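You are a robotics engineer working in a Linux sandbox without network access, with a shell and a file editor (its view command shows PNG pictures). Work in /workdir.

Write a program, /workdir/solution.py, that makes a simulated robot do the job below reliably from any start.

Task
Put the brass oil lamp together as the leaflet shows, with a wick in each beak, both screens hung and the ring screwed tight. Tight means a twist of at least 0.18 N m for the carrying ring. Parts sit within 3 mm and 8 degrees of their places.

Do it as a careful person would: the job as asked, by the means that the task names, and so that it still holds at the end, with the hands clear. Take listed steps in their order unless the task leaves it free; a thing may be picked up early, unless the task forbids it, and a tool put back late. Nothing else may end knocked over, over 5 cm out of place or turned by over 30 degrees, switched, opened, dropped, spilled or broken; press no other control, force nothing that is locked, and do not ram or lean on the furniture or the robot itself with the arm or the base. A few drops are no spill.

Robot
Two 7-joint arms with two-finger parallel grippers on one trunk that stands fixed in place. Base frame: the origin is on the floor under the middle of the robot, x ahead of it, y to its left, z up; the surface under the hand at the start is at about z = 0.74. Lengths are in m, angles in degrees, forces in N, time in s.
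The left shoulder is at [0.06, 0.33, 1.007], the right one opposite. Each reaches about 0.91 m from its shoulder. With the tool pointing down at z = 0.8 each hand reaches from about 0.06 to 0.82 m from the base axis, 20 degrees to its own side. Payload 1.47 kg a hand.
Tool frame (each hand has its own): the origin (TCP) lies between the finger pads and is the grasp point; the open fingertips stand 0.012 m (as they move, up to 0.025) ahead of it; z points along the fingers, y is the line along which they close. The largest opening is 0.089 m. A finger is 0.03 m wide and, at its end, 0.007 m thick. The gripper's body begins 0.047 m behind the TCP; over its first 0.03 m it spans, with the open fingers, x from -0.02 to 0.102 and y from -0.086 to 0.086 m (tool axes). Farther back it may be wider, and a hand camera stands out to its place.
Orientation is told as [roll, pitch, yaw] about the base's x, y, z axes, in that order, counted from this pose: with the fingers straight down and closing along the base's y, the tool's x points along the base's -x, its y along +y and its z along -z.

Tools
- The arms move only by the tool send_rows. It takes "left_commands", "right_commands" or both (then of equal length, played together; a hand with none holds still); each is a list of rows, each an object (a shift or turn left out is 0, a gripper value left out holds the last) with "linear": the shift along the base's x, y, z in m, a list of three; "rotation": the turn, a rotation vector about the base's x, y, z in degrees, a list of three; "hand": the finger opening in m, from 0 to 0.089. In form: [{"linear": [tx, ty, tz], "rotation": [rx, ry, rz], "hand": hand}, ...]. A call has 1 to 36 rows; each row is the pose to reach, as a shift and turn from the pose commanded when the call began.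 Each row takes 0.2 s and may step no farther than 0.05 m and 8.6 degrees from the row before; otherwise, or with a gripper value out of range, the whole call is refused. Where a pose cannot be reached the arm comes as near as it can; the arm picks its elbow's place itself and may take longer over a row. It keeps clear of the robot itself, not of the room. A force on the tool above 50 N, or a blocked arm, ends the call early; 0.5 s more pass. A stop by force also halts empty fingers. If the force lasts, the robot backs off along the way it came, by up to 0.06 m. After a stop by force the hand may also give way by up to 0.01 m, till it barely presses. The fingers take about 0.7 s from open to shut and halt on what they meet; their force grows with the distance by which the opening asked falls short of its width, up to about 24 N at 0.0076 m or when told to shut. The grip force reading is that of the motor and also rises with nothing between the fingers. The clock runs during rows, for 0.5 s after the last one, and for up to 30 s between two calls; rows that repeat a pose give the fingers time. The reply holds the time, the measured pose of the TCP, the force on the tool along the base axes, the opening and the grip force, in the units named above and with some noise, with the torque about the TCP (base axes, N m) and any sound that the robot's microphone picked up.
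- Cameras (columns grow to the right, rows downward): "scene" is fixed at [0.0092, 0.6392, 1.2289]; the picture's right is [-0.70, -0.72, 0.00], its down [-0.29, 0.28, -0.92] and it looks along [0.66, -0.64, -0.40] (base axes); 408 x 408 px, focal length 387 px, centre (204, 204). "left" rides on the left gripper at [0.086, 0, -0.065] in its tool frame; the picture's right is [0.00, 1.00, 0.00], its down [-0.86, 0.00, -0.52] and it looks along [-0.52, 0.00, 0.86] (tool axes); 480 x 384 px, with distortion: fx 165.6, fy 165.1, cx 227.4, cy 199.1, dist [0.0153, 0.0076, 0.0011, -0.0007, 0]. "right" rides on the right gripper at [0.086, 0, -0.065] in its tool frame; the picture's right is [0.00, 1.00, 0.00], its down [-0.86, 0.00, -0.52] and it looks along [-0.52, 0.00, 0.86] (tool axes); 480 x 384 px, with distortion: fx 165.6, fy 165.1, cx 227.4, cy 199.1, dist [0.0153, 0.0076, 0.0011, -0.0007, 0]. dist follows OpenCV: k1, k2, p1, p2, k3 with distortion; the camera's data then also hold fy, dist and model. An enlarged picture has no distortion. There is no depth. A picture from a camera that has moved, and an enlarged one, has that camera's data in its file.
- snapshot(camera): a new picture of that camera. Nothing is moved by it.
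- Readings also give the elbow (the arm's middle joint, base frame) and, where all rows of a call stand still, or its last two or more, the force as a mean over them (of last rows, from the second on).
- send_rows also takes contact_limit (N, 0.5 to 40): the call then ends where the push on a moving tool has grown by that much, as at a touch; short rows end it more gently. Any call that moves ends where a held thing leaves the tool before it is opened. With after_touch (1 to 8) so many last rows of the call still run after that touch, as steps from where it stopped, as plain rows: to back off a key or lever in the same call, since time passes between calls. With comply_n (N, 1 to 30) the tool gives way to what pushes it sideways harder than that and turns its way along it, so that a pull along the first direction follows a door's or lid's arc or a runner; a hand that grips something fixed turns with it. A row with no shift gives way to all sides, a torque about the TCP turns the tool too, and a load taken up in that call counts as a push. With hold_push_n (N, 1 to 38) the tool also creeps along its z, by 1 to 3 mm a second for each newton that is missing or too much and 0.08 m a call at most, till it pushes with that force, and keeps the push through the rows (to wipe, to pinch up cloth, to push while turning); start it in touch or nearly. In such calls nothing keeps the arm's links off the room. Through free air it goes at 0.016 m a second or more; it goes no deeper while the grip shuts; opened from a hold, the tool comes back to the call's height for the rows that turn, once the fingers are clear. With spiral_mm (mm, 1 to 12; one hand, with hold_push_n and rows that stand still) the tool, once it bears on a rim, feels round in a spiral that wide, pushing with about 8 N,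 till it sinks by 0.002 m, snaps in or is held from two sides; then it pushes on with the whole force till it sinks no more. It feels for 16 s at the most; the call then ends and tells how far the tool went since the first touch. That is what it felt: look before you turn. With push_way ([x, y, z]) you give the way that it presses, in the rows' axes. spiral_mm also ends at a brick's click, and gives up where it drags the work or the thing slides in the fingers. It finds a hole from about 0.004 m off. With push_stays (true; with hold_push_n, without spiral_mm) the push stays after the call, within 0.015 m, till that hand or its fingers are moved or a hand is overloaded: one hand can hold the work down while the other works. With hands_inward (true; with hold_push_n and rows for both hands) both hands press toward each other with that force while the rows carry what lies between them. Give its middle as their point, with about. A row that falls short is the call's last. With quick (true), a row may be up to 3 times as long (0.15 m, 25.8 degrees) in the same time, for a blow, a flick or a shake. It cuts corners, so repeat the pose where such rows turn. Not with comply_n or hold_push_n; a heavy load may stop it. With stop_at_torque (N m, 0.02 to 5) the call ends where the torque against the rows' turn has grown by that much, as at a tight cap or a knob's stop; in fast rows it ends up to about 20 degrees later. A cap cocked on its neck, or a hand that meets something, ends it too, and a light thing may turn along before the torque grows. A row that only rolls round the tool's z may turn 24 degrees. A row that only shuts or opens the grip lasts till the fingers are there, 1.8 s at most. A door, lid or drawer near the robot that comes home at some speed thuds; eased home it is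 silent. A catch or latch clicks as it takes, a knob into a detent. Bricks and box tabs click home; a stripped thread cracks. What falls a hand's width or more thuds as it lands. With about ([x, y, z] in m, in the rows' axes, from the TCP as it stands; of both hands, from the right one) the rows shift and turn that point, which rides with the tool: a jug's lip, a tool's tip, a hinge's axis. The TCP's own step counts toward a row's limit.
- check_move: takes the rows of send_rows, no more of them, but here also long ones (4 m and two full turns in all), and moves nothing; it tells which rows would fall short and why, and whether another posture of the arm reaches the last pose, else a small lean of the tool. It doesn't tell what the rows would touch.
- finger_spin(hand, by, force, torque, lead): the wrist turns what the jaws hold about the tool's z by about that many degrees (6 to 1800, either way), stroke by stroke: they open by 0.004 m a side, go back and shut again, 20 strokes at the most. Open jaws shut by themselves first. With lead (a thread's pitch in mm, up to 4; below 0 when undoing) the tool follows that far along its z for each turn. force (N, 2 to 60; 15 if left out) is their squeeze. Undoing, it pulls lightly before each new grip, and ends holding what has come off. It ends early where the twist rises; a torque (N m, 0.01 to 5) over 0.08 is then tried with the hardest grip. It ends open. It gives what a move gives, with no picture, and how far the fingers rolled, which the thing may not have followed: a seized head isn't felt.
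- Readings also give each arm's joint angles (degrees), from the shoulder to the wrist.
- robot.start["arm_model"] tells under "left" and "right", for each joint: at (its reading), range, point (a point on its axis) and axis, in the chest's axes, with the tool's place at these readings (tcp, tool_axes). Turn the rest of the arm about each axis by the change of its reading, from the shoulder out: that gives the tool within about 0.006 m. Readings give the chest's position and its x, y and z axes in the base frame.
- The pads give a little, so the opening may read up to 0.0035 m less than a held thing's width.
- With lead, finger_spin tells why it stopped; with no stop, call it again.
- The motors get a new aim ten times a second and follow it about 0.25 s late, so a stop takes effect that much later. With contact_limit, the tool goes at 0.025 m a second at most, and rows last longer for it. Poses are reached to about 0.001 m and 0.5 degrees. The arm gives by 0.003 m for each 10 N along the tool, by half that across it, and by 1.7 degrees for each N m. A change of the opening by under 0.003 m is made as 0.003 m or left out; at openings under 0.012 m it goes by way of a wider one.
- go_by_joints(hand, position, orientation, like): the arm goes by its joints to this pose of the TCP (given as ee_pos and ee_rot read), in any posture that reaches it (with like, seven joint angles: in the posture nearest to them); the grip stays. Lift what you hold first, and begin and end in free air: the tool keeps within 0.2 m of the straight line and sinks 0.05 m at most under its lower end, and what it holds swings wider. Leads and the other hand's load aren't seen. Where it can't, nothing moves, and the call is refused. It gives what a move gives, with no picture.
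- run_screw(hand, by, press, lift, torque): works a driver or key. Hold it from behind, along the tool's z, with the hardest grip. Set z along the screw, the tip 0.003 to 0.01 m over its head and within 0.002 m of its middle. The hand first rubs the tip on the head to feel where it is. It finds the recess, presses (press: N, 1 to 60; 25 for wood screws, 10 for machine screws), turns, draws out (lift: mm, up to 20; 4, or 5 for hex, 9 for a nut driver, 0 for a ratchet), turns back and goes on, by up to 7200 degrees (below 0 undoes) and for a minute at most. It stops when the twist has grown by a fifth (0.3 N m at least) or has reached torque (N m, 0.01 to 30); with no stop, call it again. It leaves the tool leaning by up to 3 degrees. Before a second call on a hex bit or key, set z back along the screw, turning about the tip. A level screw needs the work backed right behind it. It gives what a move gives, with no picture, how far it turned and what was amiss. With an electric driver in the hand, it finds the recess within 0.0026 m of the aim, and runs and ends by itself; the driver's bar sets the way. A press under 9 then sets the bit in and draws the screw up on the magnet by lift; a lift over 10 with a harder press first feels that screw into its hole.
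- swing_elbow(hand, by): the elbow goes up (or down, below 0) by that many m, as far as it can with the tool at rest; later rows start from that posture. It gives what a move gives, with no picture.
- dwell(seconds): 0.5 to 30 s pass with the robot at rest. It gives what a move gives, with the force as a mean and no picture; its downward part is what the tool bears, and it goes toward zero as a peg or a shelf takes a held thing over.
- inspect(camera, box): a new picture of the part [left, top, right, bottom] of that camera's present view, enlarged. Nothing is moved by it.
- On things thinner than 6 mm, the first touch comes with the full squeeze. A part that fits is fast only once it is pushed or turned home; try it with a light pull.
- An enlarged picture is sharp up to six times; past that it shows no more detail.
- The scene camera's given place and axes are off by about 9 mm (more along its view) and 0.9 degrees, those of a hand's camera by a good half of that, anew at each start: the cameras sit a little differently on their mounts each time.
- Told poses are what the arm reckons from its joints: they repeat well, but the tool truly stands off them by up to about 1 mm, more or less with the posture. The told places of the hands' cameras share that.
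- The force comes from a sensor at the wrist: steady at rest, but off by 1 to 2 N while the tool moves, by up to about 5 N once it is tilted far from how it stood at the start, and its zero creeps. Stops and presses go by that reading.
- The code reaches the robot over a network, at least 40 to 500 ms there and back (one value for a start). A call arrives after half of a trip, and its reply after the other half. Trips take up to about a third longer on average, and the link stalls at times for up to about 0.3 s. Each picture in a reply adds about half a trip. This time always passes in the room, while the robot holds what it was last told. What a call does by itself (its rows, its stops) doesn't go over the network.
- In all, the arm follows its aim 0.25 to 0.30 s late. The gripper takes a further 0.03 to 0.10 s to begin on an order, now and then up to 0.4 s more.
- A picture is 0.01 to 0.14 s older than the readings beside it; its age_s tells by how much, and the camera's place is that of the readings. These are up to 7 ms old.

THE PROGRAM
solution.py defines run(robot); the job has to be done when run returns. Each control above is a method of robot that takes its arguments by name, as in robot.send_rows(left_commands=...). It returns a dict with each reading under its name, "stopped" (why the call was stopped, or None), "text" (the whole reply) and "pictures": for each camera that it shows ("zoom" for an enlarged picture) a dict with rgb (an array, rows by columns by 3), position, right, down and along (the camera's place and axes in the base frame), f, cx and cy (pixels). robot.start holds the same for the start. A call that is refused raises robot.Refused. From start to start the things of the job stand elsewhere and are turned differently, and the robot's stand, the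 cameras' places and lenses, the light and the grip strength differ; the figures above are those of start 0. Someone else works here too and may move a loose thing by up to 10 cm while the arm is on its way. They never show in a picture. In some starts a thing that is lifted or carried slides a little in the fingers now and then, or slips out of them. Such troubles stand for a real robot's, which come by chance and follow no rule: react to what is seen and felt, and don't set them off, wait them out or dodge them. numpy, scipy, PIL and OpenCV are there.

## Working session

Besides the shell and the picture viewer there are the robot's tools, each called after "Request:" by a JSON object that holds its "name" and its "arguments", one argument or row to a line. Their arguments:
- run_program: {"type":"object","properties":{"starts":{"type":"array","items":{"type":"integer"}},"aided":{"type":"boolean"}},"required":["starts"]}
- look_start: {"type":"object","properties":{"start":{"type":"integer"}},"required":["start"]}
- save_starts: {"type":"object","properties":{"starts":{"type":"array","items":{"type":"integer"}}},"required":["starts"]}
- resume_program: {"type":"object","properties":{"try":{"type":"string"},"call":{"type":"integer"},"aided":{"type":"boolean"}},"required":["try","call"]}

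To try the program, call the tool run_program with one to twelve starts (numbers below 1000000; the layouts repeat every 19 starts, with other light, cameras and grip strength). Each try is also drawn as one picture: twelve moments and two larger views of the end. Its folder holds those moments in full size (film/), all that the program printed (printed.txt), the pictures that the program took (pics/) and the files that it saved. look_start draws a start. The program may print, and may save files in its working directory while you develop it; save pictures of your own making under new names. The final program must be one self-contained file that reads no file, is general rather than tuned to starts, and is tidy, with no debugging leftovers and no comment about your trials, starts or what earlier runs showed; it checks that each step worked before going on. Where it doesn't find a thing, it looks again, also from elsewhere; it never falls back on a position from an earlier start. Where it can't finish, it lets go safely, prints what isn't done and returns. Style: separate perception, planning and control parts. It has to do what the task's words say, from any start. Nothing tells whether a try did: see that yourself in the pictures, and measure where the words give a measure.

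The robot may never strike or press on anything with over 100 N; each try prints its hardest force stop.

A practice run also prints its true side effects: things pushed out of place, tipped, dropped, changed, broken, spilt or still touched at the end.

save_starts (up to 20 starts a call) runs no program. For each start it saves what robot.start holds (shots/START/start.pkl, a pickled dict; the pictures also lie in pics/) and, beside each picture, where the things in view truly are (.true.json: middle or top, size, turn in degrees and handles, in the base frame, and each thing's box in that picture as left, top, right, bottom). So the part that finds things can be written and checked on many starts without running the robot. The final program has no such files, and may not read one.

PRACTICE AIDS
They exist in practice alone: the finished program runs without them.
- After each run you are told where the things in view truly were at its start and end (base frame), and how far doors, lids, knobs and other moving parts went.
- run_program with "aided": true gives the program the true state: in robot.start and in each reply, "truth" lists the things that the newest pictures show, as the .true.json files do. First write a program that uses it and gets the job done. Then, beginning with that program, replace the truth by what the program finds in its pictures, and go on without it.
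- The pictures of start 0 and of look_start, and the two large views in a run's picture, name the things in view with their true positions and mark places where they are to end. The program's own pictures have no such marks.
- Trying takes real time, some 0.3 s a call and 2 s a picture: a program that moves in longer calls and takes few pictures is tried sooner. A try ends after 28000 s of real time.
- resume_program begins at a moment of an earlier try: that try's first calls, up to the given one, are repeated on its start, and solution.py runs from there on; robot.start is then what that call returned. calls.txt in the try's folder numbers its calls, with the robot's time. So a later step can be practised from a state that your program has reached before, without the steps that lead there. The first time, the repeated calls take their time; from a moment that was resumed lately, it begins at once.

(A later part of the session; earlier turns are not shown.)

Request:
{"name": "run_program", "arguments": {
  "starts": [0,1,2,3,4,5,6,7,8,9],
  "aided": true
}}

```text
start 0: the program ran to its end; ended at 35 s after 33 calls; force stops 0; side effects: none; picture: runs/013_start0/film.png
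truly, at the start (base frame, m): lamp foot middle [0.744, -0.048, 0.844], turned -88.0 degrees; lamp baluster middle [0.87, 0.082, 0.759], turned 124.0 degrees; drip dish middle [0.667, 0.102, 0.75], turned -98.0 degrees; brass bead middle [0.64, -0.112, 0.75], turned 13.0 degrees; oil font middle [0.484, 0.035, 0.755], turned 56.0 degrees; wick holder middle [0.618, -0.514, 0.757], turned -165.0 degrees; wick holder middle [0.728, -0.139, 0.757], turned -88.0 degrees; wick holder middle [0.444, -0.466, 0.747], turned 17.0 degrees; wick holder middle [0.761, -0.381, 0.757], turned -130.0 degrees; domed cover middle [0.618, 0.414, 0.753], turned -74.0 degrees; screen arm middle [0.661, -0.472, 0.751], turned 175.0 degrees; lamp screen middle [0.555, -0.11, 0.746], turned 170.0 degrees; lamp screen middle [0.541, -0.205, 0.746], turned 154.0 degrees; carrying ring middle [0.601, -0.318, 0.748], turned 21.0 degrees; wick stand middle [0.46, -0.34, 0.753], turned -99.0 degrees; screen rest middle [0.687, -0.3, 0.772], turned -90.0 degrees
truly, at the end (base frame, m): lamp foot middle [0.744, -0.048, 0.844], turned -88.0 degrees; lamp baluster middle [0.87, 0.082, 0.759], turned 124.0 degrees; drip dish middle [0.667, 0.102, 0.75], turned -98.0 degrees; brass bead middle [0.64, -0.112, 0.75], turned 13.0 degrees; oil font middle [0.484, 0.035, 0.755], turned 56.0 degrees; wick holder middle [0.618, -0.514, 0.757], turned -165.0 degrees; wick holder middle [0.728, -0.139, 0.757], turned -88.0 degrees; wick holder middle [0.444, -0.466, 0.747], turned 17.0 degrees; wick holder middle [0.761, -0.381, 0.757], turned -130.0 degrees; domed cover middle [0.618, 0.414, 0.753], turned -74.0 degrees; screen arm middle [0.661, -0.472, 0.751], turned 175.0 degrees; lamp screen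 middle [0.555, -0.11, 0.746], turned 170.0 degrees; lamp screen middle [0.541, -0.205, 0.746], turned 154.0 degrees; carrying ring middle [0.601, -0.318, 0.748], turned 21.0 degrees; wick stand middle [0.46, -0.34, 0.753], turned -99.0 degrees

start 1: the program ran to its end; ended at 40 s after 33 calls; force stops 0; side effects: none; picture: runs/013_start1/film.png
truly, at the start (base frame, m): lamp foot middle [0.65, -0.189, 0.844], turned -1.0 degrees; lamp baluster middle [0.516, 0.337, 0.759], turned 121.0 degrees; drip dish middle [0.621, 0.05, 0.75], turned -101.0 degrees; brass bead middle [0.446, 0.053, 0.75], turned 145.0 degrees; oil font middle [0.398, 0.169, 0.755], turned 93.0 degrees; wick holder middle [0.494, -0.036, 0.757], turned -113.0 degrees; wick holder middle [0.394, -0.286, 0.747], turned -128.0 degrees; wick holder middle [0.536, -0.586, 0.757], turned -89.0 degrees; wick holder middle [0.364, -0.258, 0.757], turned 177.0 degrees; domed cover middle [0.684, 0.181, 0.753], turned 94.0 degrees; screen arm middle [0.465, -0.184, 0.751], turned 98.0 degrees; lamp screen middle [0.676, -0.059, 0.746], turned 133.0 degrees; lamp screen middle [0.443, -0.27, 0.746], turned 113.0 degrees; carrying ring middle [0.593, -0.539, 0.748], turned -72.0 degrees; wick stand middle [0.372, -0.4, 0.753], turned -90.0 degrees; screen rest middle [0.557, -0.384, 0.772], turned -105.0 degrees
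truly, at the end (base frame, m): lamp foot middle [0.65, -0.189, 0.844], turned -1.0 degrees; lamp baluster middle [0.516, 0.337, 0.759], turned 121.0 degrees; drip dish middle [0.621, 0.05, 0.75], turned -101.0 degrees; brass bead middle [0.446, 0.053, 0.75], turned 145.0 degrees; oil font middle [0.398, 0.169, 0.755], turned 93.0 degrees; wick holder middle [0.494, -0.036, 0.757], turned -113.0 degrees; wick holder middle [0.394, -0.286, 0.747], turned -128.0 degrees; wick holder middle [0.536, -0.586, 0.757], turned -89.0 degrees; wick holder middle [0.364, -0.258, 0.757], turned 177.0 degrees; domed cover middle [0.684, 0.181, 0.753], turned 94.0 degrees; screen arm middle [0.465, -0.184, 0.751], turned 98.0 degrees; lamp screen middle [0.676, -0.059, 0.746], turned 133.0 degrees; lamp screen middle [0.443, -0.27, 0.746], turned 113.0 degrees; carrying ring middle [0.593, -0.539, 0.748], turned -72.0 degrees; wick stand middle [0.372, -0.4, 0.753], turned -90.0 degrees; screen rest middle [0.557, -0.384, 0.772], turned -105.0 degrees

start 2: the program ran to its end; ended at 31 s after 33 calls; force stops 0; side effects: none; picture: runs/013_start2/film.png
truly, at the start (base frame, m): lamp foot middle [0.719, -0.074, 0.844], turned 151.0 degrees; lamp baluster middle [0.415, 0.134, 0.759], turned -92.0 degrees; drip dish middle [0.528, 0.037, 0.75], turned -13.0 degrees; brass bead middle [0.473, 0.254, 0.75], turned 94.0 degrees; oil font middle [0.568, 0.389, 0.755], turned -175.0 degrees; wick holder middle [0.621, -0.468, 0.757], turned 162.0 degrees; wick holder middle [0.589, -0.146, 0.757], turned -14.0 degrees; wick holder middle [0.472, -0.162, 0.757], turned 150.0 degrees; wick holder middle [0.367, -0.19, 0.757], turned -112.0 degrees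; domed cover middle [0.744, 0.127, 0.753], turned -52.0 degrees; screen arm middle [0.544, -0.396, 0.751], turned 85.0 degrees; lamp screen middle [0.699, -0.38, 0.746], turned 168.0 degrees; lamp screen middle [0.392, -0.067, 0.746], turned -109.0 degrees; carrying ring middle [0.554, -0.248, 0.748], turned -169.0 degrees; wick stand middle [0.422, -0.3, 0.753], turned -90.0 degrees; screen rest middle [0.637, -0.25, 0.772], turned -90.0 degrees
truly, at the end (base frame, m): lamp foot middle [0.719, -0.074, 0.844], turned 151.0 degrees; lamp baluster middle [0.415, 0.134, 0.759], turned -92.0 degrees; drip dish middle [0.528, 0.037, 0.75], turned -13.0 degrees; brass bead middle [0.473, 0.254, 0.75], turned 94.0 degrees; oil font middle [0.568, 0.389, 0.755], turned -175.0 degrees; wick holder middle [0.621, -0.468, 0.757], turned 162.0 degrees; wick holder middle [0.589, -0.146, 0.757], turned -14.0 degrees; wick holder middle [0.472, -0.162, 0.757], turned 150.0 degrees; wick holder middle [0.367, -0.19, 0.757], turned -112.0 degrees; domed cover middle [0.744, 0.127, 0.753], turned -52.0 degrees; screen arm middle [0.544, -0.396, 0.751], turned 85.0 degrees; lamp screen middle [0.699, -0.38, 0.746], turned 168.0 degrees; lamp screen middle [0.392, -0.067, 0.746], turned -109.0 degrees; carrying ring middle [0.554, -0.248, 0.748], turned -169.0 degrees; wick stand middle [0.422, -0.3, 0.753], turned -90.0 degrees

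start 3: the program ran to its end; ended at 29 s after 33 calls; force stops 0; side effects: none; picture: runs/013_start3/film.png
truly, at the start (base frame, m): lamp foot middle [0.676, -0.155, 0.844], turned -150.0 degrees; lamp baluster middle [0.368, 0.152, 0.759], turned -70.0 degrees; drip dish middle [0.537, 0.085, 0.75], turned -7.0 degrees; brass bead middle [0.436, 0.178, 0.75], turned -104.0 degrees; oil font middle [0.543, 0.296, 0.755], turned 56.0 degrees; wick holder middle [0.422, -0.558, 0.757], turned 164.0 degrees; wick holder middle [0.564, -0.569, 0.757], turned 17.0 degrees; wick holder middle [0.439, -0.248, 0.757], turned -2.0 degrees; wick holder middle [0.499, -0.495, 0.757], turned 59.0 degrees; domed cover middle [0.811, 0.121, 0.753], turned 39.0 degrees; screen arm middle [0.439, -0.191, 0.751], turned -4.0 degrees; lamp screen middle [0.494, -0.237, 0.746], turned -50.0 degrees; lamp screen middle [0.73, -0.381, 0.758], turned 85.0 degrees; carrying ring middle [0.573, -0.497, 0.748], turned -137.0 degrees; wick stand middle [0.422, -0.4, 0.753], turned -90.0 degrees; screen rest middle [0.637, -0.35, 0.772], turned -90.0 degrees
truly, at the end (base frame, m): lamp foot middle [0.676, -0.155, 0.844], turned -150.0 degrees; lamp baluster middle [0.368, 0.152, 0.759], turned -70.0 degrees; drip dish middle [0.537, 0.085, 0.75], turned -7.0 degrees; brass bead middle [0.436, 0.178, 0.75], turned -104.0 degrees; oil font middle [0.543, 0.296, 0.755], turned 56.0 degrees; wick holder middle [0.422, -0.558, 0.757], turned 164.0 degrees; wick holder middle [0.564, -0.569, 0.757], turned 17.0 degrees; wick holder middle [0.439, -0.248, 0.757], turned -2.0 degrees; wick holder middle [0.499, -0.495, 0.757], turned 59.0 degrees; domed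 cover middle [0.811, 0.121, 0.753], turned 39.0 degrees; screen arm middle [0.439, -0.191, 0.751], turned -4.0 degrees; lamp screen middle [0.494, -0.237, 0.746], turned -50.0 degrees; lamp screen middle [0.73, -0.381, 0.758], turned 85.0 degrees; carrying ring middle [0.573, -0.497, 0.748], turned -137.0 degrees; wick stand middle [0.422, -0.4, 0.753], turned -90.0 degrees

start 4: the program ran to its end; ended at 35 s after 33 calls; force stops 0; side effects: none; picture: runs/013_start4/film.png
truly, at the start (base frame, m): lamp foot middle [0.598, -0.041, 0.844], turned -8.0 degrees; lamp baluster middle [0.628, 0.317, 0.759], turned -166.0 degrees; drip dish middle [0.53, 0.141, 0.75], turned -109.0 degrees; brass bead middle [0.703, 0.319, 0.75], turned 139.0 degrees; oil font middle [0.477, 0.369, 0.755], turned 53.0 degrees; wick holder middle [0.535, -0.207, 0.747], turned 101.0 degrees; wick holder middle [0.427, 0.017, 0.757], turned -37.0 degrees; wick holder middle [0.562, -0.255, 0.757], turned 162.0 degrees; wick holder middle [0.57, -0.314, 0.757], turned 168.0 degrees; domed cover middle [0.762, 0.155, 0.753], turned -156.0 degrees; screen arm middle [0.501, -0.499, 0.751], turned -107.0 degrees; lamp screen middle [0.653, -0.179, 0.76], turned 97.0 degrees; lamp screen middle [0.512, -0.173, 0.746], turned 93.0 degrees; carrying ring middle [0.588, -0.39, 0.748], turned -163.0 degrees; screen rest middle [0.637, -0.251, 0.772], turned -97.0 degrees; wick stand middle [0.422, -0.3, 0.753], turned -90.0 degrees
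truly, at the end (base frame, m): lamp foot middle [0.598, -0.041, 0.844], turned -8.0 degrees; lamp baluster middle [0.628, 0.317, 0.759], turned -166.0 degrees; drip dish middle [0.53, 0.141, 0.75], turned -109.0 degrees; brass bead middle [0.703, 0.319, 0.75], turned 139.0 degrees; oil font middle [0.477, 0.369, 0.755], turned 53.0 degrees; wick holder middle [0.535, -0.207, 0.747], turned 101.0 degrees; wick holder middle [0.427, 0.017, 0.757], turned -37.0 degrees; wick holder middle [0.562, -0.255, 0.757], turned 162.0 degrees; wick holder middle [0.57, -0.314, 0.757], turned 168.0 degrees; domed cover middle [0.762, 0.155, 0.753], turned -156.0 degrees; screen arm middle [0.501, -0.499, 0.751], turned -107.0 degrees; lamp screen middle [0.653, -0.179, 0.76], turned 97.0 degrees; lamp screen middle [0.512, -0.173, 0.746], turned 93.0 degrees; carrying ring middle [0.588, -0.39, 0.748], turned -163.0 degrees; wick stand middle [0.422, -0.3, 0.753], turned -90.0 degrees

start 5: the program ran to its end; ended at 47 s after 33 calls; force stops 0; side effects: none; picture: runs/013_start5/film.png
truly, at the start (base frame, m): lamp foot middle [0.502, 0.061, 0.844], turned -177.0 degrees; lamp baluster middle [0.389, 0.017, 0.759], turned 150.0 degrees; drip dish middle [0.347, 0.248, 0.75], turned 25.0 degrees; brass bead middle [0.227, 0.198, 0.75], turned 157.0 degrees; oil font middle [0.339, 0.436, 0.755], turned -112.0 degrees; wick holder middle [0.41, -0.169, 0.757], turned -102.0 degrees; wick holder middle [0.21, 0.111, 0.757], turned 107.0 degrees; wick holder middle [0.339, -0.063, 0.757], turned 28.0 degrees; domed cover middle [0.626, 0.225, 0.753], turned 94.0 degrees; screen arm middle [0.371, -0.224, 0.751], turned -90.0 degrees; lamp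 screen middle [0.461, -0.295, 0.746], turned 93.0 degrees; lamp screen middle [0.42, -0.392, 0.746], turned -67.0 degrees; carrying ring middle [0.35, -0.348, 0.748], turned -179.0 degrees; screen rest middle [0.487, -0.15, 0.772], turned -90.0 degrees; wick stand middle [0.272, -0.2, 0.753], turned -90.0 degrees; leaflet middle [0.727, -0.194, 0.873], turned -90.0 degrees
truly, at the end (base frame, m): lamp foot middle [0.502, 0.061, 0.844], turned -177.0 degrees; lamp baluster middle [0.389, 0.017, 0.759], turned 150.0 degrees; drip dish middle [0.347, 0.248, 0.75], turned 25.0 degrees; brass bead middle [0.227, 0.198, 0.75], turned 157.0 degrees; oil font middle [0.339, 0.436, 0.755], turned -112.0 degrees; wick holder middle [0.41, -0.169, 0.757], turned -102.0 degrees; wick holder middle [0.21, 0.111, 0.757], turned 107.0 degrees; wick holder middle [0.339, -0.063, 0.757], turned 28.0 degrees; wick holder middle [0.212, -0.258, 0.757], turned 77.0 degrees; domed cover middle [0.626, 0.225, 0.753], turned 94.0 degrees; screen arm middle [0.371, -0.224, 0.751], turned -90.0 degrees; lamp screen middle [0.461, -0.295, 0.746], turned 93.0 degrees; lamp screen middle [0.42, -0.392, 0.746], turned -67.0 degrees; carrying ring middle [0.35, -0.348, 0.748], turned -179.0 degrees; wick stand middle [0.272, -0.2, 0.753], turned -90.0 degrees

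start 6: the program ran to its end; ended at 31 s after 33 calls; force stops 0; side effects: none; picture: runs/013_start6/film.png
truly, at the start (base frame, m): lamp foot middle [0.566, -0.114, 0.844], turned 144.0 degrees; lamp baluster middle [0.597, 0.03, 0.759], turned 35.0 degrees; drip dish middle [0.756, -0.015, 0.75], turned -171.0 degrees; brass bead middle [0.435, 0.003, 0.75], turned 138.0 degrees; oil font middle [0.416, 0.215, 0.755], turned 113.0 degrees; wick holder middle [0.498, -0.587, 0.757], turned 179.0 degrees; wick holder middle [0.546, -0.493, 0.757], turned -54.0 degrees; wick holder middle [0.38, -0.561, 0.757], turned -38.0 degrees; wick holder middle [0.515, -0.241, 0.757], turned 145.0 degrees; domed cover middle [0.629, 0.152, 0.753], turned 59.0 degrees; screen arm middle [0.41, -0.13, 0.751], turned 64.0 degrees; lamp screen middle [0.417, -0.282, 0.748], turned -45.0 degrees; lamp screen middle [0.576, -0.252, 0.746], turned 86.0 degrees; carrying ring middle [0.393, -0.257, 0.748], turned -102.0 degrees; wick stand middle [0.372, -0.401, 0.753], turned -90.0 degrees; screen rest middle [0.587, -0.35, 0.772], turned -90.0 degrees
truly, at the end (base frame, m): lamp foot middle [0.566, -0.114, 0.844], turned 144.0 degrees; lamp baluster middle [0.597, 0.03, 0.759], turned 35.0 degrees; drip dish middle [0.756, -0.015, 0.75], turned -171.0 degrees; brass bead middle [0.435, 0.003, 0.75], turned 138.0 degrees; oil font middle [0.416, 0.215, 0.755], turned 113.0 degrees; wick holder middle [0.498, -0.587, 0.757], turned 179.0 degrees; wick holder middle [0.546, -0.493, 0.757], turned -54.0 degrees; wick holder middle [0.38, -0.561, 0.757], turned -38.0 degrees; wick holder middle [0.515, -0.241, 0.757], turned 145.0 degrees; domed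 cover middle [0.629, 0.152, 0.753], turned 59.0 degrees; screen arm middle [0.41, -0.13, 0.751], turned 64.0 degrees; lamp screen middle [0.417, -0.282, 0.748], turned -45.0 degrees; lamp screen middle [0.576, -0.252, 0.746], turned 86.0 degrees; carrying ring middle [0.393, -0.257, 0.748], turned -102.0 degrees; wick stand middle [0.372, -0.401, 0.753], turned -90.0 degrees; screen rest middle [0.587, -0.35, 0.772], turned -90.0 degrees

start 7: the program ran to its end; ended at 42 s after 33 calls; force stops 0; side effects: none; picture: runs/013_start7/film.png
truly, at the start (base frame, m): lamp foot middle [0.657, 0.02, 0.844], turned -83.0 degrees; lamp baluster middle [0.441, 0.202, 0.759], turned 80.0 degrees; drip dish middle [0.62, 0.214, 0.75], turned -86.0 degrees; brass bead middle [0.403, 0.044, 0.75], turned 55.0 degrees; oil font middle [0.467, 0.372, 0.755], turned -74.0 degrees; wick holder middle [0.371, -0.255, 0.757], turned 144.0 degrees; wick holder middle [0.66, -0.416, 0.757], turned -177.0 degrees; wick holder middle [0.544, -0.418, 0.757], turned 76.0 degrees; wick holder middle [0.357, -0.349, 0.757], turned 37.0 degrees; domed cover middle [0.768, 0.344, 0.753], turned 62.0 degrees; screen arm middle [0.605, -0.323, 0.751], turned -7.0 degrees; lamp screen middle [0.535, -0.156, 0.746], turned 40.0 degrees; lamp screen middle [0.383, -0.095, 0.746], turned 0.0 degrees; carrying ring middle [0.598, -0.4, 0.748], turned -15.0 degrees; wick stand middle [0.422, -0.25, 0.753], turned -90.0 degrees; screen rest middle [0.637, -0.2, 0.772], turned -90.0 degrees
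truly, at the end (base frame, m): lamp foot middle [0.657, 0.02, 0.844], turned -83.0 degrees; lamp baluster middle [0.441, 0.202, 0.759], turned 80.0 degrees; drip dish middle [0.62, 0.214, 0.75], turned -86.0 degrees; brass bead middle [0.403, 0.044, 0.75], turned 55.0 degrees; oil font middle [0.467, 0.372, 0.755], turned -74.0 degrees; wick holder middle [0.371, -0.255, 0.757], turned 144.0 degrees; wick holder middle [0.66, -0.416, 0.757], turned -177.0 degrees; wick holder middle [0.544, -0.418, 0.757], turned 76.0 degrees; wick holder middle [0.357, -0.349, 0.757], turned 37.0 degrees; domed cover middle [0.768, 0.344, 0.753], turned 62.0 degrees; screen arm middle [0.605, -0.323, 0.751], turned -7.0 degrees; lamp screen middle [0.535, -0.156, 0.746], turned 40.0 degrees; lamp screen middle [0.383, -0.095, 0.746], turned 0.0 degrees; carrying ring middle [0.598, -0.4, 0.748], turned -15.0 degrees; wick stand middle [0.422, -0.25, 0.753], turned -90.0 degrees

start 8: the program ran to its end; ended at 43 s after 33 calls; force stops 0; side effects: none; picture: runs/013_start8/film.png
truly, at the start (base frame, m): lamp foot middle [0.637, -0.1, 0.844], turned -90.0 degrees; lamp baluster middle [0.763, -0.157, 0.759], turned -129.0 degrees; drip dish middle [0.777, 0.072, 0.75], turned 46.0 degrees; brass bead middle [0.449, -0.067, 0.75], turned -90.0 degrees; oil font middle [0.578, 0.306, 0.755], turned -2.0 degrees; wick holder middle [0.598, -0.271, 0.757], turned -88.0 degrees; wick holder middle [0.652, -0.524, 0.757], turned 151.0 degrees; wick holder middle [0.748, -0.216, 0.757], turned 140.0 degrees; wick holder middle [0.611, -0.407, 0.757], turned -42.0 degrees; domed cover middle [0.708, 0.214, 0.753], turned -132.0 degrees; screen arm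 middle [0.49, -0.165, 0.751], turned -143.0 degrees; lamp screen middle [0.746, -0.401, 0.746], turned 59.0 degrees; lamp screen middle [0.645, -0.199, 0.746], turned 0.0 degrees; carrying ring middle [0.592, -0.346, 0.748], turned 23.0 degrees; wick stand middle [0.472, -0.35, 0.753], turned -90.0 degrees; screen rest middle [0.687, -0.3, 0.772], turned -90.0 degrees
truly, at the end (base frame, m): lamp foot middle [0.637, -0.1, 0.844], turned -90.0 degrees; lamp baluster middle [0.763, -0.157, 0.759], turned -129.0 degrees; drip dish middle [0.777, 0.072, 0.75], turned 46.0 degrees; brass bead middle [0.449, -0.067, 0.75], turned -90.0 degrees; oil font middle [0.578, 0.306, 0.755], turned -2.0 degrees; wick holder middle [0.598, -0.271, 0.757], turned -88.0 degrees; wick holder middle [0.652, -0.524, 0.757], turned 151.0 degrees; wick holder middle [0.748, -0.216, 0.757], turned 140.0 degrees; wick holder middle [0.611, -0.407, 0.757], turned -42.0 degrees; domed cover middle [0.708, 0.214, 0.753], turned -132.0 degrees; screen arm middle [0.49, -0.165, 0.751], turned -143.0 degrees; lamp screen middle [0.746, -0.401, 0.746], turned 59.0 degrees; lamp screen middle [0.645, -0.199, 0.746], turned 0.0 degrees; carrying ring middle [0.592, -0.346, 0.748], turned 23.0 degrees; wick stand middle [0.472, -0.35, 0.753], turned -90.0 degrees

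start 9: the program ran to its end; ended at 42 s after 33 calls; force stops 0; side effects: none; picture: runs/013_start9/film.png
truly, at the start (base frame, m): lamp foot middle [0.451, -0.079, 0.844], turned -31.0 degrees; lamp baluster middle [0.351, 0.138, 0.759], turned 35.0 degrees; drip dish middle [0.748, -0.094, 0.75], turned -134.0 degrees; brass bead middle [0.371, 0.035, 0.75], turned -91.0 degrees; oil font middle [0.546, 0.298, 0.755], turned -90.0 degrees; wick holder middle [0.407, -0.258, 0.757], turned -74.0 degrees; wick holder middle [0.382, -0.211, 0.757], turned 137.0 degrees; wick holder middle [0.618, -0.192, 0.757], turned -86.0 degrees; wick holder middle [0.523, -0.424, 0.757], turned -51.0 degrees; domed cover middle [0.597, 0.011, 0.753], turned -111.0 degrees; screen arm middle [0.523, -0.29, 0.751], turned 93.0 degrees; lamp screen middle [0.651, -0.248, 0.759], turned 171.0 degrees; lamp screen middle [0.462, -0.56, 0.746], turned 102.0 degrees; carrying ring middle [0.563, -0.52, 0.748], turned 106.0 degrees; wick stand middle [0.372, -0.4, 0.753], turned -90.0 degrees; screen rest middle [0.6, -0.295, 0.772], turned -99.0 degrees
truly, at the end (base frame, m): lamp foot middle [0.451, -0.079, 0.844], turned -31.0 degrees; lamp baluster middle [0.351, 0.138, 0.759], turned 35.0 degrees; drip dish middle [0.748, -0.094, 0.75], turned -134.0 degrees; brass bead middle [0.371, 0.035, 0.75], turned -91.0 degrees; oil font middle [0.546, 0.298, 0.755], turned -90.0 degrees; wick holder middle [0.407, -0.258, 0.757], turned -74.0 degrees; wick holder middle [0.382, -0.211, 0.757], turned 137.0 degrees; wick holder middle [0.618, -0.192, 0.757], turned -86.0 degrees; wick holder middle [0.523, -0.424, 0.757], turned -51.0 degrees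; domed cover middle [0.597, 0.011, 0.753], turned -111.0 degrees; screen arm middle [0.523, -0.29, 0.751], turned 93.0 degrees; lamp screen middle [0.651, -0.248, 0.759], turned 171.0 degrees; lamp screen middle [0.462, -0.56, 0.746], turned 102.0 degrees; carrying ring middle [0.563, -0.52, 0.748], turned 106.0 degrees; wick stand middle [0.372, -0.4, 0.753], turned -90.0 degrees
```

Request:
{"name": "run_program", "arguments": {
  "starts": [10,11,12,13,14,15,16,17,18],
  "aided": true
}}

```text
start 10: the program ran to its end; ended at 35 s after 33 calls; force stops 0; side effects: none; picture: runs/014_start10/film.png
truly, at the start (base frame, m): lamp foot middle [0.596, -0.062, 0.844], turned 157.0 degrees; lamp baluster middle [0.404, 0.116, 0.759], turned 78.0 degrees; drip dish middle [0.572, 0.171, 0.75], turned 173.0 degrees; brass bead middle [0.31, 0.247, 0.75], turned -112.0 degrees; oil font middle [0.398, 0.376, 0.755], turned 103.0 degrees; wick holder middle [0.286, -0.074, 0.757], turned -61.0 degrees; wick holder middle [0.326, -0.047, 0.757], turned -3.0 degrees; wick holder middle [0.441, -0.473, 0.757], turned -10.0 degrees; wick holder middle [0.327, -0.083, 0.757], turned -23.0 degrees; domed cover middle [0.441, -0.019, 0.753], turned 36.0 degrees; screen arm middle [0.583, -0.44, 0.751], turned -163.0 degrees; lamp screen middle [0.479, -0.281, 0.746], turned 135.0 degrees; lamp screen middle [0.409, -0.2, 0.758], turned -85.0 degrees; carrying ring middle [0.624, -0.193, 0.748], turned 72.0 degrees; screen rest middle [0.537, -0.25, 0.772], turned -90.0 degrees; wick stand middle [0.322, -0.3, 0.753], turned -90.0 degrees
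truly, at the end (base frame, m): lamp foot middle [0.596, -0.062, 0.844], turned 157.0 degrees; lamp baluster middle [0.404, 0.116, 0.759], turned 78.0 degrees; drip dish middle [0.572, 0.171, 0.75], turned 173.0 degrees; brass bead middle [0.31, 0.247, 0.75], turned -112.0 degrees; oil font middle [0.398, 0.376, 0.755], turned 103.0 degrees; wick holder middle [0.286, -0.074, 0.757], turned -61.0 degrees; wick holder middle [0.326, -0.047, 0.757], turned -3.0 degrees; wick holder middle [0.441, -0.473, 0.757], turned -10.0 degrees; wick holder middle [0.327, -0.083, 0.757], turned -23.0 degrees; domed cover middle [0.441, -0.019, 0.753], turned 36.0 degrees; screen arm middle [0.583, -0.44, 0.751], turned -163.0 degrees; lamp screen middle [0.479, -0.281, 0.746], turned 135.0 degrees; lamp screen middle [0.409, -0.2, 0.758], turned -85.0 degrees; carrying ring middle [0.624, -0.193, 0.748], turned 72.0 degrees; wick stand middle [0.322, -0.3, 0.753], turned -90.0 degrees; screen rest middle [0.537, -0.25, 0.772], turned -90.0 degrees

start 11: the program ran to its end; ended at 30 s after 33 calls; force stops 0; side effects: none; picture: runs/014_start11/film.png
truly, at the start (base frame, m): lamp foot middle [0.605, 0.08, 0.844], turned -7.0 degrees; lamp baluster middle [0.461, -0.09, 0.759], turned -54.0 degrees; drip dish middle [0.689, 0.305, 0.75], turned 35.0 degrees; brass bead middle [0.499, 0.19, 0.75], turned 11.0 degrees; oil font middle [0.487, 0.322, 0.755], turned 144.0 degrees; wick holder middle [0.42, -0.224, 0.757], turned 165.0 degrees; wick holder middle [0.445, -0.464, 0.757], turned -7.0 degrees; wick holder middle [0.359, -0.482, 0.757], turned -96.0 degrees; wick holder middle [0.402, -0.459, 0.757], turned -153.0 degrees; domed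 cover middle [0.77, -0.049, 0.753], turned 96.0 degrees; screen arm middle [0.625, -0.393, 0.751], turned -119.0 degrees; lamp screen middle [0.523, -0.242, 0.758], turned 18.0 degrees; lamp screen middle [0.511, -0.167, 0.746], turned -149.0 degrees; carrying ring middle [0.684, -0.12, 0.748], turned -83.0 degrees; screen rest middle [0.567, -0.227, 0.772], turned -72.0 degrees; wick stand middle [0.422, -0.35, 0.753], turned -90.0 degrees
truly, at the end (base frame, m): lamp foot middle [0.605, 0.08, 0.844], turned -7.0 degrees; lamp baluster middle [0.461, -0.09, 0.759], turned -54.0 degrees; drip dish middle [0.689, 0.305, 0.75], turned 35.0 degrees; brass bead middle [0.499, 0.19, 0.75], turned 11.0 degrees; oil font middle [0.487, 0.322, 0.755], turned 144.0 degrees; wick holder middle [0.42, -0.224, 0.757], turned 165.0 degrees; wick holder middle [0.445, -0.464, 0.757], turned -7.0 degrees; wick holder middle [0.359, -0.482, 0.757], turned -96.0 degrees; wick holder middle [0.402, -0.459, 0.757], turned -153.0 degrees; domed cover middle [0.77, -0.049, 0.753], turned 96.0 degrees; screen arm middle [0.625, -0.393, 0.751], turned -119.0 degrees; lamp screen middle [0.523, -0.242, 0.758], turned 18.0 degrees; lamp screen middle [0.511, -0.167, 0.746], turned -149.0 degrees; carrying ring middle [0.684, -0.12, 0.748], turned -83.0 degrees; wick stand middle [0.422, -0.35, 0.753], turned -90.0 degrees

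start 12: the program ran to its end; ended at 28 s after 33 calls; force stops 0; side effects: none; picture: runs/014_start12/film.png
truly, at the start (base frame, m): lamp foot middle [0.493, -0.077, 0.844], turned -91.0 degrees; lamp baluster middle [0.45, 0.216, 0.759], turned 60.0 degrees; drip dish middle [0.482, 0.096, 0.75], turned 166.0 degrees; brass bead middle [0.612, 0.235, 0.75], turned -65.0 degrees; oil font middle [0.395, 0.385, 0.755], turned 101.0 degrees; wick holder middle [0.401, -0.255, 0.757], turned -169.0 degrees; wick holder middle [0.44, -0.196, 0.757], turned -136.0 degrees; wick holder middle [0.399, -0.143, 0.757], turned -46.0 degrees; domed cover middle [0.339, -0.056, 0.753], turned 158.0 degrees; screen arm middle [0.6, -0.202, 0.751], turned 97.0 degrees; lamp screen middle [0.29, -0.106, 0.746], turned 170.0 degrees; lamp screen middle [0.452, -0.269, 0.749], turned -135.0 degrees; carrying ring middle [0.546, -0.536, 0.748], turned 8.0 degrees; screen rest middle [0.511, -0.323, 0.772], turned -105.0 degrees; leaflet middle [0.798, -0.437, 0.873], turned -83.0 degrees; wick stand middle [0.322, -0.35, 0.753], turned -90.0 degrees
truly, at the end (base frame, m): lamp foot middle [0.493, -0.077, 0.844], turned -91.0 degrees; lamp baluster middle [0.45, 0.216, 0.759], turned 60.0 degrees; drip dish middle [0.482, 0.096, 0.75], turned 166.0 degrees; brass bead middle [0.612, 0.235, 0.75], turned -65.0 degrees; oil font middle [0.395, 0.385, 0.755], turned 101.0 degrees; wick holder middle [0.401, -0.255, 0.757], turned -169.0 degrees; wick holder middle [0.44, -0.196, 0.757], turned -136.0 degrees; wick holder middle [0.399, -0.143, 0.757], turned -46.0 degrees; wick holder middle [0.28, -0.447, 0.757], turned -64.0 degrees; domed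 cover middle [0.339, -0.056, 0.753], turned 158.0 degrees; screen arm middle [0.6, -0.202, 0.751], turned 97.0 degrees; lamp screen middle [0.29, -0.106, 0.746], turned 170.0 degrees; lamp screen middle [0.452, -0.269, 0.749], turned -135.0 degrees; carrying ring middle [0.546, -0.536, 0.748], turned 8.0 degrees; wick stand middle [0.322, -0.35, 0.753], turned -90.0 degrees; screen rest middle [0.511, -0.323, 0.772], turned -105.0 degrees

start 13: the program ran to its end; ended at 44 s after 33 calls; force stops 0; side effects: none; picture: runs/014_start13/film.png
truly, at the start (base frame, m): lamp foot middle [0.728, -0.033, 0.844], turned 2.0 degrees; lamp baluster middle [0.46, 0.252, 0.759], turned 131.0 degrees; drip dish middle [0.581, 0.141, 0.75], turned -20.0 degrees; brass bead middle [0.419, 0.026, 0.75], turned 141.0 degrees; oil font middle [0.562, 0.368, 0.755], turned -115.0 degrees; wick holder middle [0.699, -0.162, 0.757], turned 161.0 degrees; wick holder middle [0.489, -0.008, 0.757], turned 73.0 degrees; wick holder middle [0.526, -0.101, 0.757], turned 39.0 degrees; wick holder middle [0.476, -0.157, 0.757], turned -149.0 degrees; domed cover middle [0.432, 0.168, 0.753], turned 20.0 degrees; screen arm middle [0.461, -0.497, 0.751], turned 172.0 degrees; lamp screen middle [0.542, -0.033, 0.746], turned -51.0 degrees; lamp screen middle [0.703, -0.447, 0.758], turned -61.0 degrees; carrying ring middle [0.735, -0.229, 0.748], turned 72.0 degrees; wick stand middle [0.422, -0.3, 0.753], turned -90.0 degrees; screen rest middle [0.637, -0.25, 0.772], turned -90.0 degrees
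truly, at the end (base frame, m): lamp foot middle [0.728, -0.033, 0.844], turned 2.0 degrees; lamp baluster middle [0.46, 0.252, 0.759], turned 131.0 degrees; drip dish middle [0.581, 0.141, 0.75], turned -20.0 degrees; brass bead middle [0.419, 0.026, 0.75], turned 141.0 degrees; oil font middle [0.562, 0.368, 0.755], turned -115.0 degrees; wick holder middle [0.699, -0.162, 0.757], turned 161.0 degrees; wick holder middle [0.489, -0.008, 0.757], turned 73.0 degrees; wick holder middle [0.526, -0.101, 0.757], turned 39.0 degrees; wick holder middle [0.476, -0.157, 0.757], turned -149.0 degrees; domed cover middle [0.432, 0.168, 0.753], turned 20.0 degrees; screen arm middle [0.461, -0.497, 0.751], turned 172.0 degrees; lamp screen middle [0.542, -0.033, 0.746], turned -51.0 degrees; lamp screen middle [0.703, -0.447, 0.758], turned -61.0 degrees; carrying ring middle [0.735, -0.229, 0.748], turned 72.0 degrees; wick stand middle [0.422, -0.3, 0.753], turned -90.0 degrees

start 14: the program ran to its end; ended at 31 s after 33 calls; force stops 0; side effects: none; picture: runs/014_start14/film.png
truly, at the start (base frame, m): lamp foot middle [0.563, -0.077, 0.844], turned -89.0 degrees; lamp baluster middle [0.564, 0.228, 0.759], turned -88.0 degrees; drip dish middle [0.588, 0.112, 0.75], turned -117.0 degrees; brass bead middle [0.472, 0.054, 0.75], turned -7.0 degrees; oil font middle [0.624, 0.372, 0.755], turned 165.0 degrees; wick holder middle [0.625, -0.206, 0.757], turned -105.0 degrees; wick holder middle [0.751, -0.212, 0.757], turned 138.0 degrees; wick holder middle [0.423, -0.272, 0.757], turned -41.0 degrees; wick holder middle [0.415, -0.05, 0.757], turned 9.0 degrees; domed cover middle [0.865, 0.108, 0.753], turned -63.0 degrees; screen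 arm middle [0.594, -0.326, 0.751], turned 79.0 degrees; lamp screen middle [0.743, -0.28, 0.746], turned 56.0 degrees; lamp screen middle [0.726, -0.341, 0.756], turned 91.0 degrees; carrying ring middle [0.712, -0.482, 0.748], turned 145.0 degrees; wick stand middle [0.472, -0.3, 0.753], turned -90.0 degrees; screen rest middle [0.687, -0.25, 0.772], turned -90.0 degrees
truly, at the end (base frame, m): lamp foot middle [0.563, -0.077, 0.844], turned -89.0 degrees; lamp baluster middle [0.564, 0.228, 0.759], turned -88.0 degrees; drip dish middle [0.588, 0.112, 0.75], turned -117.0 degrees; brass bead middle [0.472, 0.054, 0.75], turned -7.0 degrees; oil font middle [0.624, 0.372, 0.755], turned 165.0 degrees; wick holder middle [0.625, -0.206, 0.757], turned -105.0 degrees; wick holder middle [0.751, -0.212, 0.757], turned 138.0 degrees; wick holder middle [0.423, -0.272, 0.757], turned -41.0 degrees; wick holder middle [0.415, -0.05, 0.757], turned 9.0 degrees; domed cover middle [0.865, 0.108, 0.753], turned -63.0 degrees; screen arm middle [0.594, -0.326, 0.751], turned 79.0 degrees; lamp screen middle [0.743, -0.28, 0.746], turned 56.0 degrees; lamp screen middle [0.726, -0.341, 0.756], turned 91.0 degrees; carrying ring middle [0.712, -0.482, 0.748], turned 145.0 degrees; wick stand middle [0.472, -0.3, 0.753], turned -90.0 degrees

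start 15: the program ran to its end; ended at 33 s after 33 calls; force stops 0; side effects: none; picture: runs/014_start15/film.png
truly, at the start (base frame, m): lamp foot middle [0.347, -0.14, 0.844], turned -110.0 degrees; lamp baluster middle [0.32, 0.007, 0.759], turned 18.0 degrees; drip dish middle [0.633, 0.019, 0.75], turned 71.0 degrees; brass bead middle [0.467, -0.16, 0.75], turned -25.0 degrees; oil font middle [0.419, 0.176, 0.755], turned 1.0 degrees; wick holder middle [0.482, -0.043, 0.757], turned 112.0 degrees; wick holder middle [0.447, -0.37, 0.757], turned 155.0 degrees; wick holder middle [0.273, -0.265, 0.757], turned -16.0 degrees; wick holder middle [0.469, -0.217, 0.757], turned 18.0 degrees; domed cover middle [0.407, 0.013, 0.753], turned -7.0 degrees; screen arm middle [0.386, -0.358, 0.751], turned -85.0 degrees; lamp screen middle [0.513, -0.525, 0.746], turned 178.0 degrees; lamp screen middle [0.591, -0.117, 0.758], turned 6.0 degrees; carrying ring middle [0.589, -0.446, 0.748], turned -122.0 degrees; wick stand middle [0.322, -0.35, 0.753], turned -90.0 degrees; screen rest middle [0.537, -0.3, 0.772], turned -90.0 degrees
truly, at the end (base frame, m): lamp foot middle [0.347, -0.14, 0.844], turned -110.0 degrees; lamp baluster middle [0.32, 0.007, 0.759], turned 18.0 degrees; drip dish middle [0.633, 0.019, 0.75], turned 71.0 degrees; brass bead middle [0.467, -0.16, 0.75], turned -25.0 degrees; oil font middle [0.419, 0.176, 0.755], turned 1.0 degrees; wick holder middle [0.482, -0.043, 0.757], turned 112.0 degrees; wick holder middle [0.447, -0.37, 0.757], turned 155.0 degrees; wick holder middle [0.273, -0.265, 0.757], turned -16.0 degrees; wick holder middle [0.469, -0.217, 0.757], turned 18.0 degrees; domed cover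 middle [0.407, 0.013, 0.753], turned -7.0 degrees; screen arm middle [0.386, -0.358, 0.751], turned -85.0 degrees; lamp screen middle [0.513, -0.525, 0.746], turned 178.0 degrees; lamp screen middle [0.591, -0.117, 0.758], turned 6.0 degrees; carrying ring middle [0.589, -0.446, 0.748], turned -122.0 degrees; wick stand middle [0.322, -0.35, 0.753], turned -90.0 degrees; screen rest middle [0.537, -0.3, 0.772], turned -90.0 degrees

start 16: the program ran to its end; ended at 29 s after 33 calls; force stops 0; side effects: none; picture: runs/014_start16/film.png
truly, at the start (base frame, m): lamp foot middle [0.625, -0.173, 0.844], turned -7.0 degrees; lamp baluster middle [0.581, -0.041, 0.759], turned -155.0 degrees; drip dish middle [0.677, 0.111, 0.75], turned -8.0 degrees; brass bead middle [0.486, -0.067, 0.75], turned -43.0 degrees; oil font middle [0.512, 0.234, 0.755], turned -118.0 degrees; wick holder middle [0.468, -0.389, 0.757], turned -60.0 degrees; wick holder middle [0.461, -0.354, 0.757], turned 95.0 degrees; wick holder middle [0.656, -0.516, 0.757], turned 4.0 degrees; wick holder middle [0.402, -0.46, 0.757], turned 5.0 degrees; domed cover middle [0.802, 0.209, 0.753], turned 95.0 degrees; screen arm middle [0.765, -0.324, 0.751], turned -91.0 degrees; lamp screen middle [0.722, -0.272, 0.758], turned 175.0 degrees; lamp screen middle [0.711, -0.071, 0.758], turned -99.0 degrees; carrying ring middle [0.536, -0.5, 0.748], turned -177.0 degrees; wick stand middle [0.422, -0.35, 0.753], turned -90.0 degrees; screen rest middle [0.667, -0.329, 0.772], turned -96.0 degrees
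truly, at the end (base frame, m): lamp foot middle [0.625, -0.173, 0.844], turned -7.0 degrees; lamp baluster middle [0.581, -0.041, 0.759], turned -155.0 degrees; drip dish middle [0.677, 0.111, 0.75], turned -8.0 degrees; brass bead middle [0.486, -0.067, 0.75], turned -43.0 degrees; oil font middle [0.512, 0.234, 0.755], turned -118.0 degrees; wick holder middle [0.468, -0.389, 0.757], turned -60.0 degrees; wick holder middle [0.461, -0.354, 0.757], turned 95.0 degrees; wick holder middle [0.656, -0.516, 0.757], turned 4.0 degrees; wick holder middle [0.402, -0.46, 0.757], turned 5.0 degrees; domed cover middle [0.802, 0.209, 0.753], turned 95.0 degrees; screen arm middle [0.765, -0.324, 0.751], turned -91.0 degrees; lamp screen middle [0.722, -0.272, 0.758], turned 175.0 degrees; lamp screen middle [0.711, -0.071, 0.758], turned -99.0 degrees; carrying ring middle [0.536, -0.5, 0.748], turned -177.0 degrees; wick stand middle [0.422, -0.35, 0.753], turned -90.0 degrees

start 17: the program ran to its end; ended at 30 s after 33 calls; force stops 0; side effects: none; picture: runs/014_start17/film.png
truly, at the start (base frame, m): lamp foot middle [0.705, -0.174, 0.844], turned -59.0 degrees; lamp baluster middle [0.415, 0.179, 0.759], turned 129.0 degrees; drip dish middle [0.633, 0.062, 0.75], turned -10.0 degrees; brass bead middle [0.502, 0.274, 0.75], turned -178.0 degrees; oil font middle [0.465, 0.057, 0.755], turned -64.0 degrees; wick holder middle [0.437, -0.35, 0.759], turned -23.0 degrees; wick holder middle [0.502, -0.491, 0.757], turned 179.0 degrees; wick holder middle [0.368, -0.108, 0.757], turned -59.0 degrees; wick holder middle [0.461, -0.146, 0.757], turned -38.0 degrees; domed cover middle [0.578, 0.212, 0.753], turned 122.0 degrees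; screen arm middle [0.668, -0.598, 0.751], turned -19.0 degrees; lamp screen middle [0.723, -0.417, 0.758], turned 71.0 degrees; lamp screen middle [0.626, -0.49, 0.746], turned 31.0 degrees; carrying ring middle [0.519, -0.274, 0.748], turned 129.0 degrees; wick stand middle [0.418, -0.365, 0.753], turned -82.0 degrees; screen rest middle [0.637, -0.35, 0.772], turned -90.0 degrees
truly, at the end (base frame, m): lamp foot middle [0.705, -0.174, 0.844], turned -59.0 degrees; lamp baluster middle [0.415, 0.179, 0.759], turned 129.0 degrees; drip dish middle [0.633, 0.062, 0.75], turned -10.0 degrees; brass bead middle [0.502, 0.274, 0.75], turned -178.0 degrees; oil font middle [0.465, 0.057, 0.755], turned -64.0 degrees; wick holder middle [0.437, -0.35, 0.759], turned -23.0 degrees; wick holder middle [0.502, -0.491, 0.757], turned 179.0 degrees; wick holder middle [0.368, -0.108, 0.757], turned -59.0 degrees; wick holder middle [0.461, -0.146, 0.757], turned -38.0 degrees; domed cover middle [0.578, 0.212, 0.753], turned 122.0 degrees; screen arm middle [0.668, -0.598, 0.751], turned -19.0 degrees; lamp screen middle [0.723, -0.417, 0.758], turned 71.0 degrees; lamp screen middle [0.626, -0.49, 0.746], turned 31.0 degrees; carrying ring middle [0.519, -0.274, 0.748], turned 129.0 degrees; wick stand middle [0.418, -0.365, 0.753], turned -82.0 degrees

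start 18: the program ran to its end; ended at 44 s after 33 calls; force stops 0; side effects: none; picture: runs/014_start18/film.png
truly, at the start (base frame, m): lamp foot middle [0.609, -0.153, 0.844], turned -95.0 degrees; lamp baluster middle [0.496, -0.207, 0.759], turned -89.0 degrees; drip dish middle [0.514, 0.059, 0.75], turned -70.0 degrees; brass bead middle [0.481, -0.13, 0.75], turned -40.0 degrees; oil font middle [0.519, 0.304, 0.755], turned 51.0 degrees; wick holder middle [0.541, -0.522, 0.757], turned -167.0 degrees; wick holder middle [0.699, -0.392, 0.757], turned 23.0 degrees; wick holder middle [0.418, -0.193, 0.757], turned 53.0 degrees; wick holder middle [0.45, -0.227, 0.757], turned 166.0 degrees; domed cover middle [0.797, 0.075, 0.753], turned 162.0 degrees; screen arm middle [0.515, -0.338, 0.751], turned 81.0 degrees; lamp screen middle [0.605, -0.587, 0.746], turned -4.0 degrees; lamp screen middle [0.58, -0.313, 0.747], turned 138.0 degrees; carrying ring middle [0.477, -0.592, 0.748], turned -31.0 degrees; wick stand middle [0.422, -0.4, 0.753], turned -90.0 degrees; screen rest middle [0.63, -0.324, 0.772], turned -88.0 degrees
truly, at the end (base frame, m): lamp foot middle [0.609, -0.153, 0.844], turned -95.0 degrees; lamp baluster middle [0.496, -0.207, 0.759], turned -89.0 degrees; drip dish middle [0.514, 0.059, 0.75], turned -70.0 degrees; brass bead middle [0.481, -0.13, 0.75], turned -40.0 degrees; oil font middle [0.519, 0.304, 0.755], turned 51.0 degrees; wick holder middle [0.541, -0.522, 0.757], turned -167.0 degrees; wick holder middle [0.699, -0.392, 0.757], turned 23.0 degrees; wick holder middle [0.418, -0.193, 0.757], turned 53.0 degrees; wick holder middle [0.45, -0.227, 0.757], turned 166.0 degrees; domed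 cover middle [0.797, 0.075, 0.753], turned 162.0 degrees; screen arm middle [0.515, -0.338, 0.751], turned 81.0 degrees; lamp screen middle [0.605, -0.587, 0.746], turned -4.0 degrees; lamp screen middle [0.58, -0.313, 0.747], turned 138.0 degrees; carrying ring middle [0.477, -0.592, 0.748], turned -31.0 degrees; wick stand middle [0.422, -0.4, 0.753], turned -90.0 degrees
```

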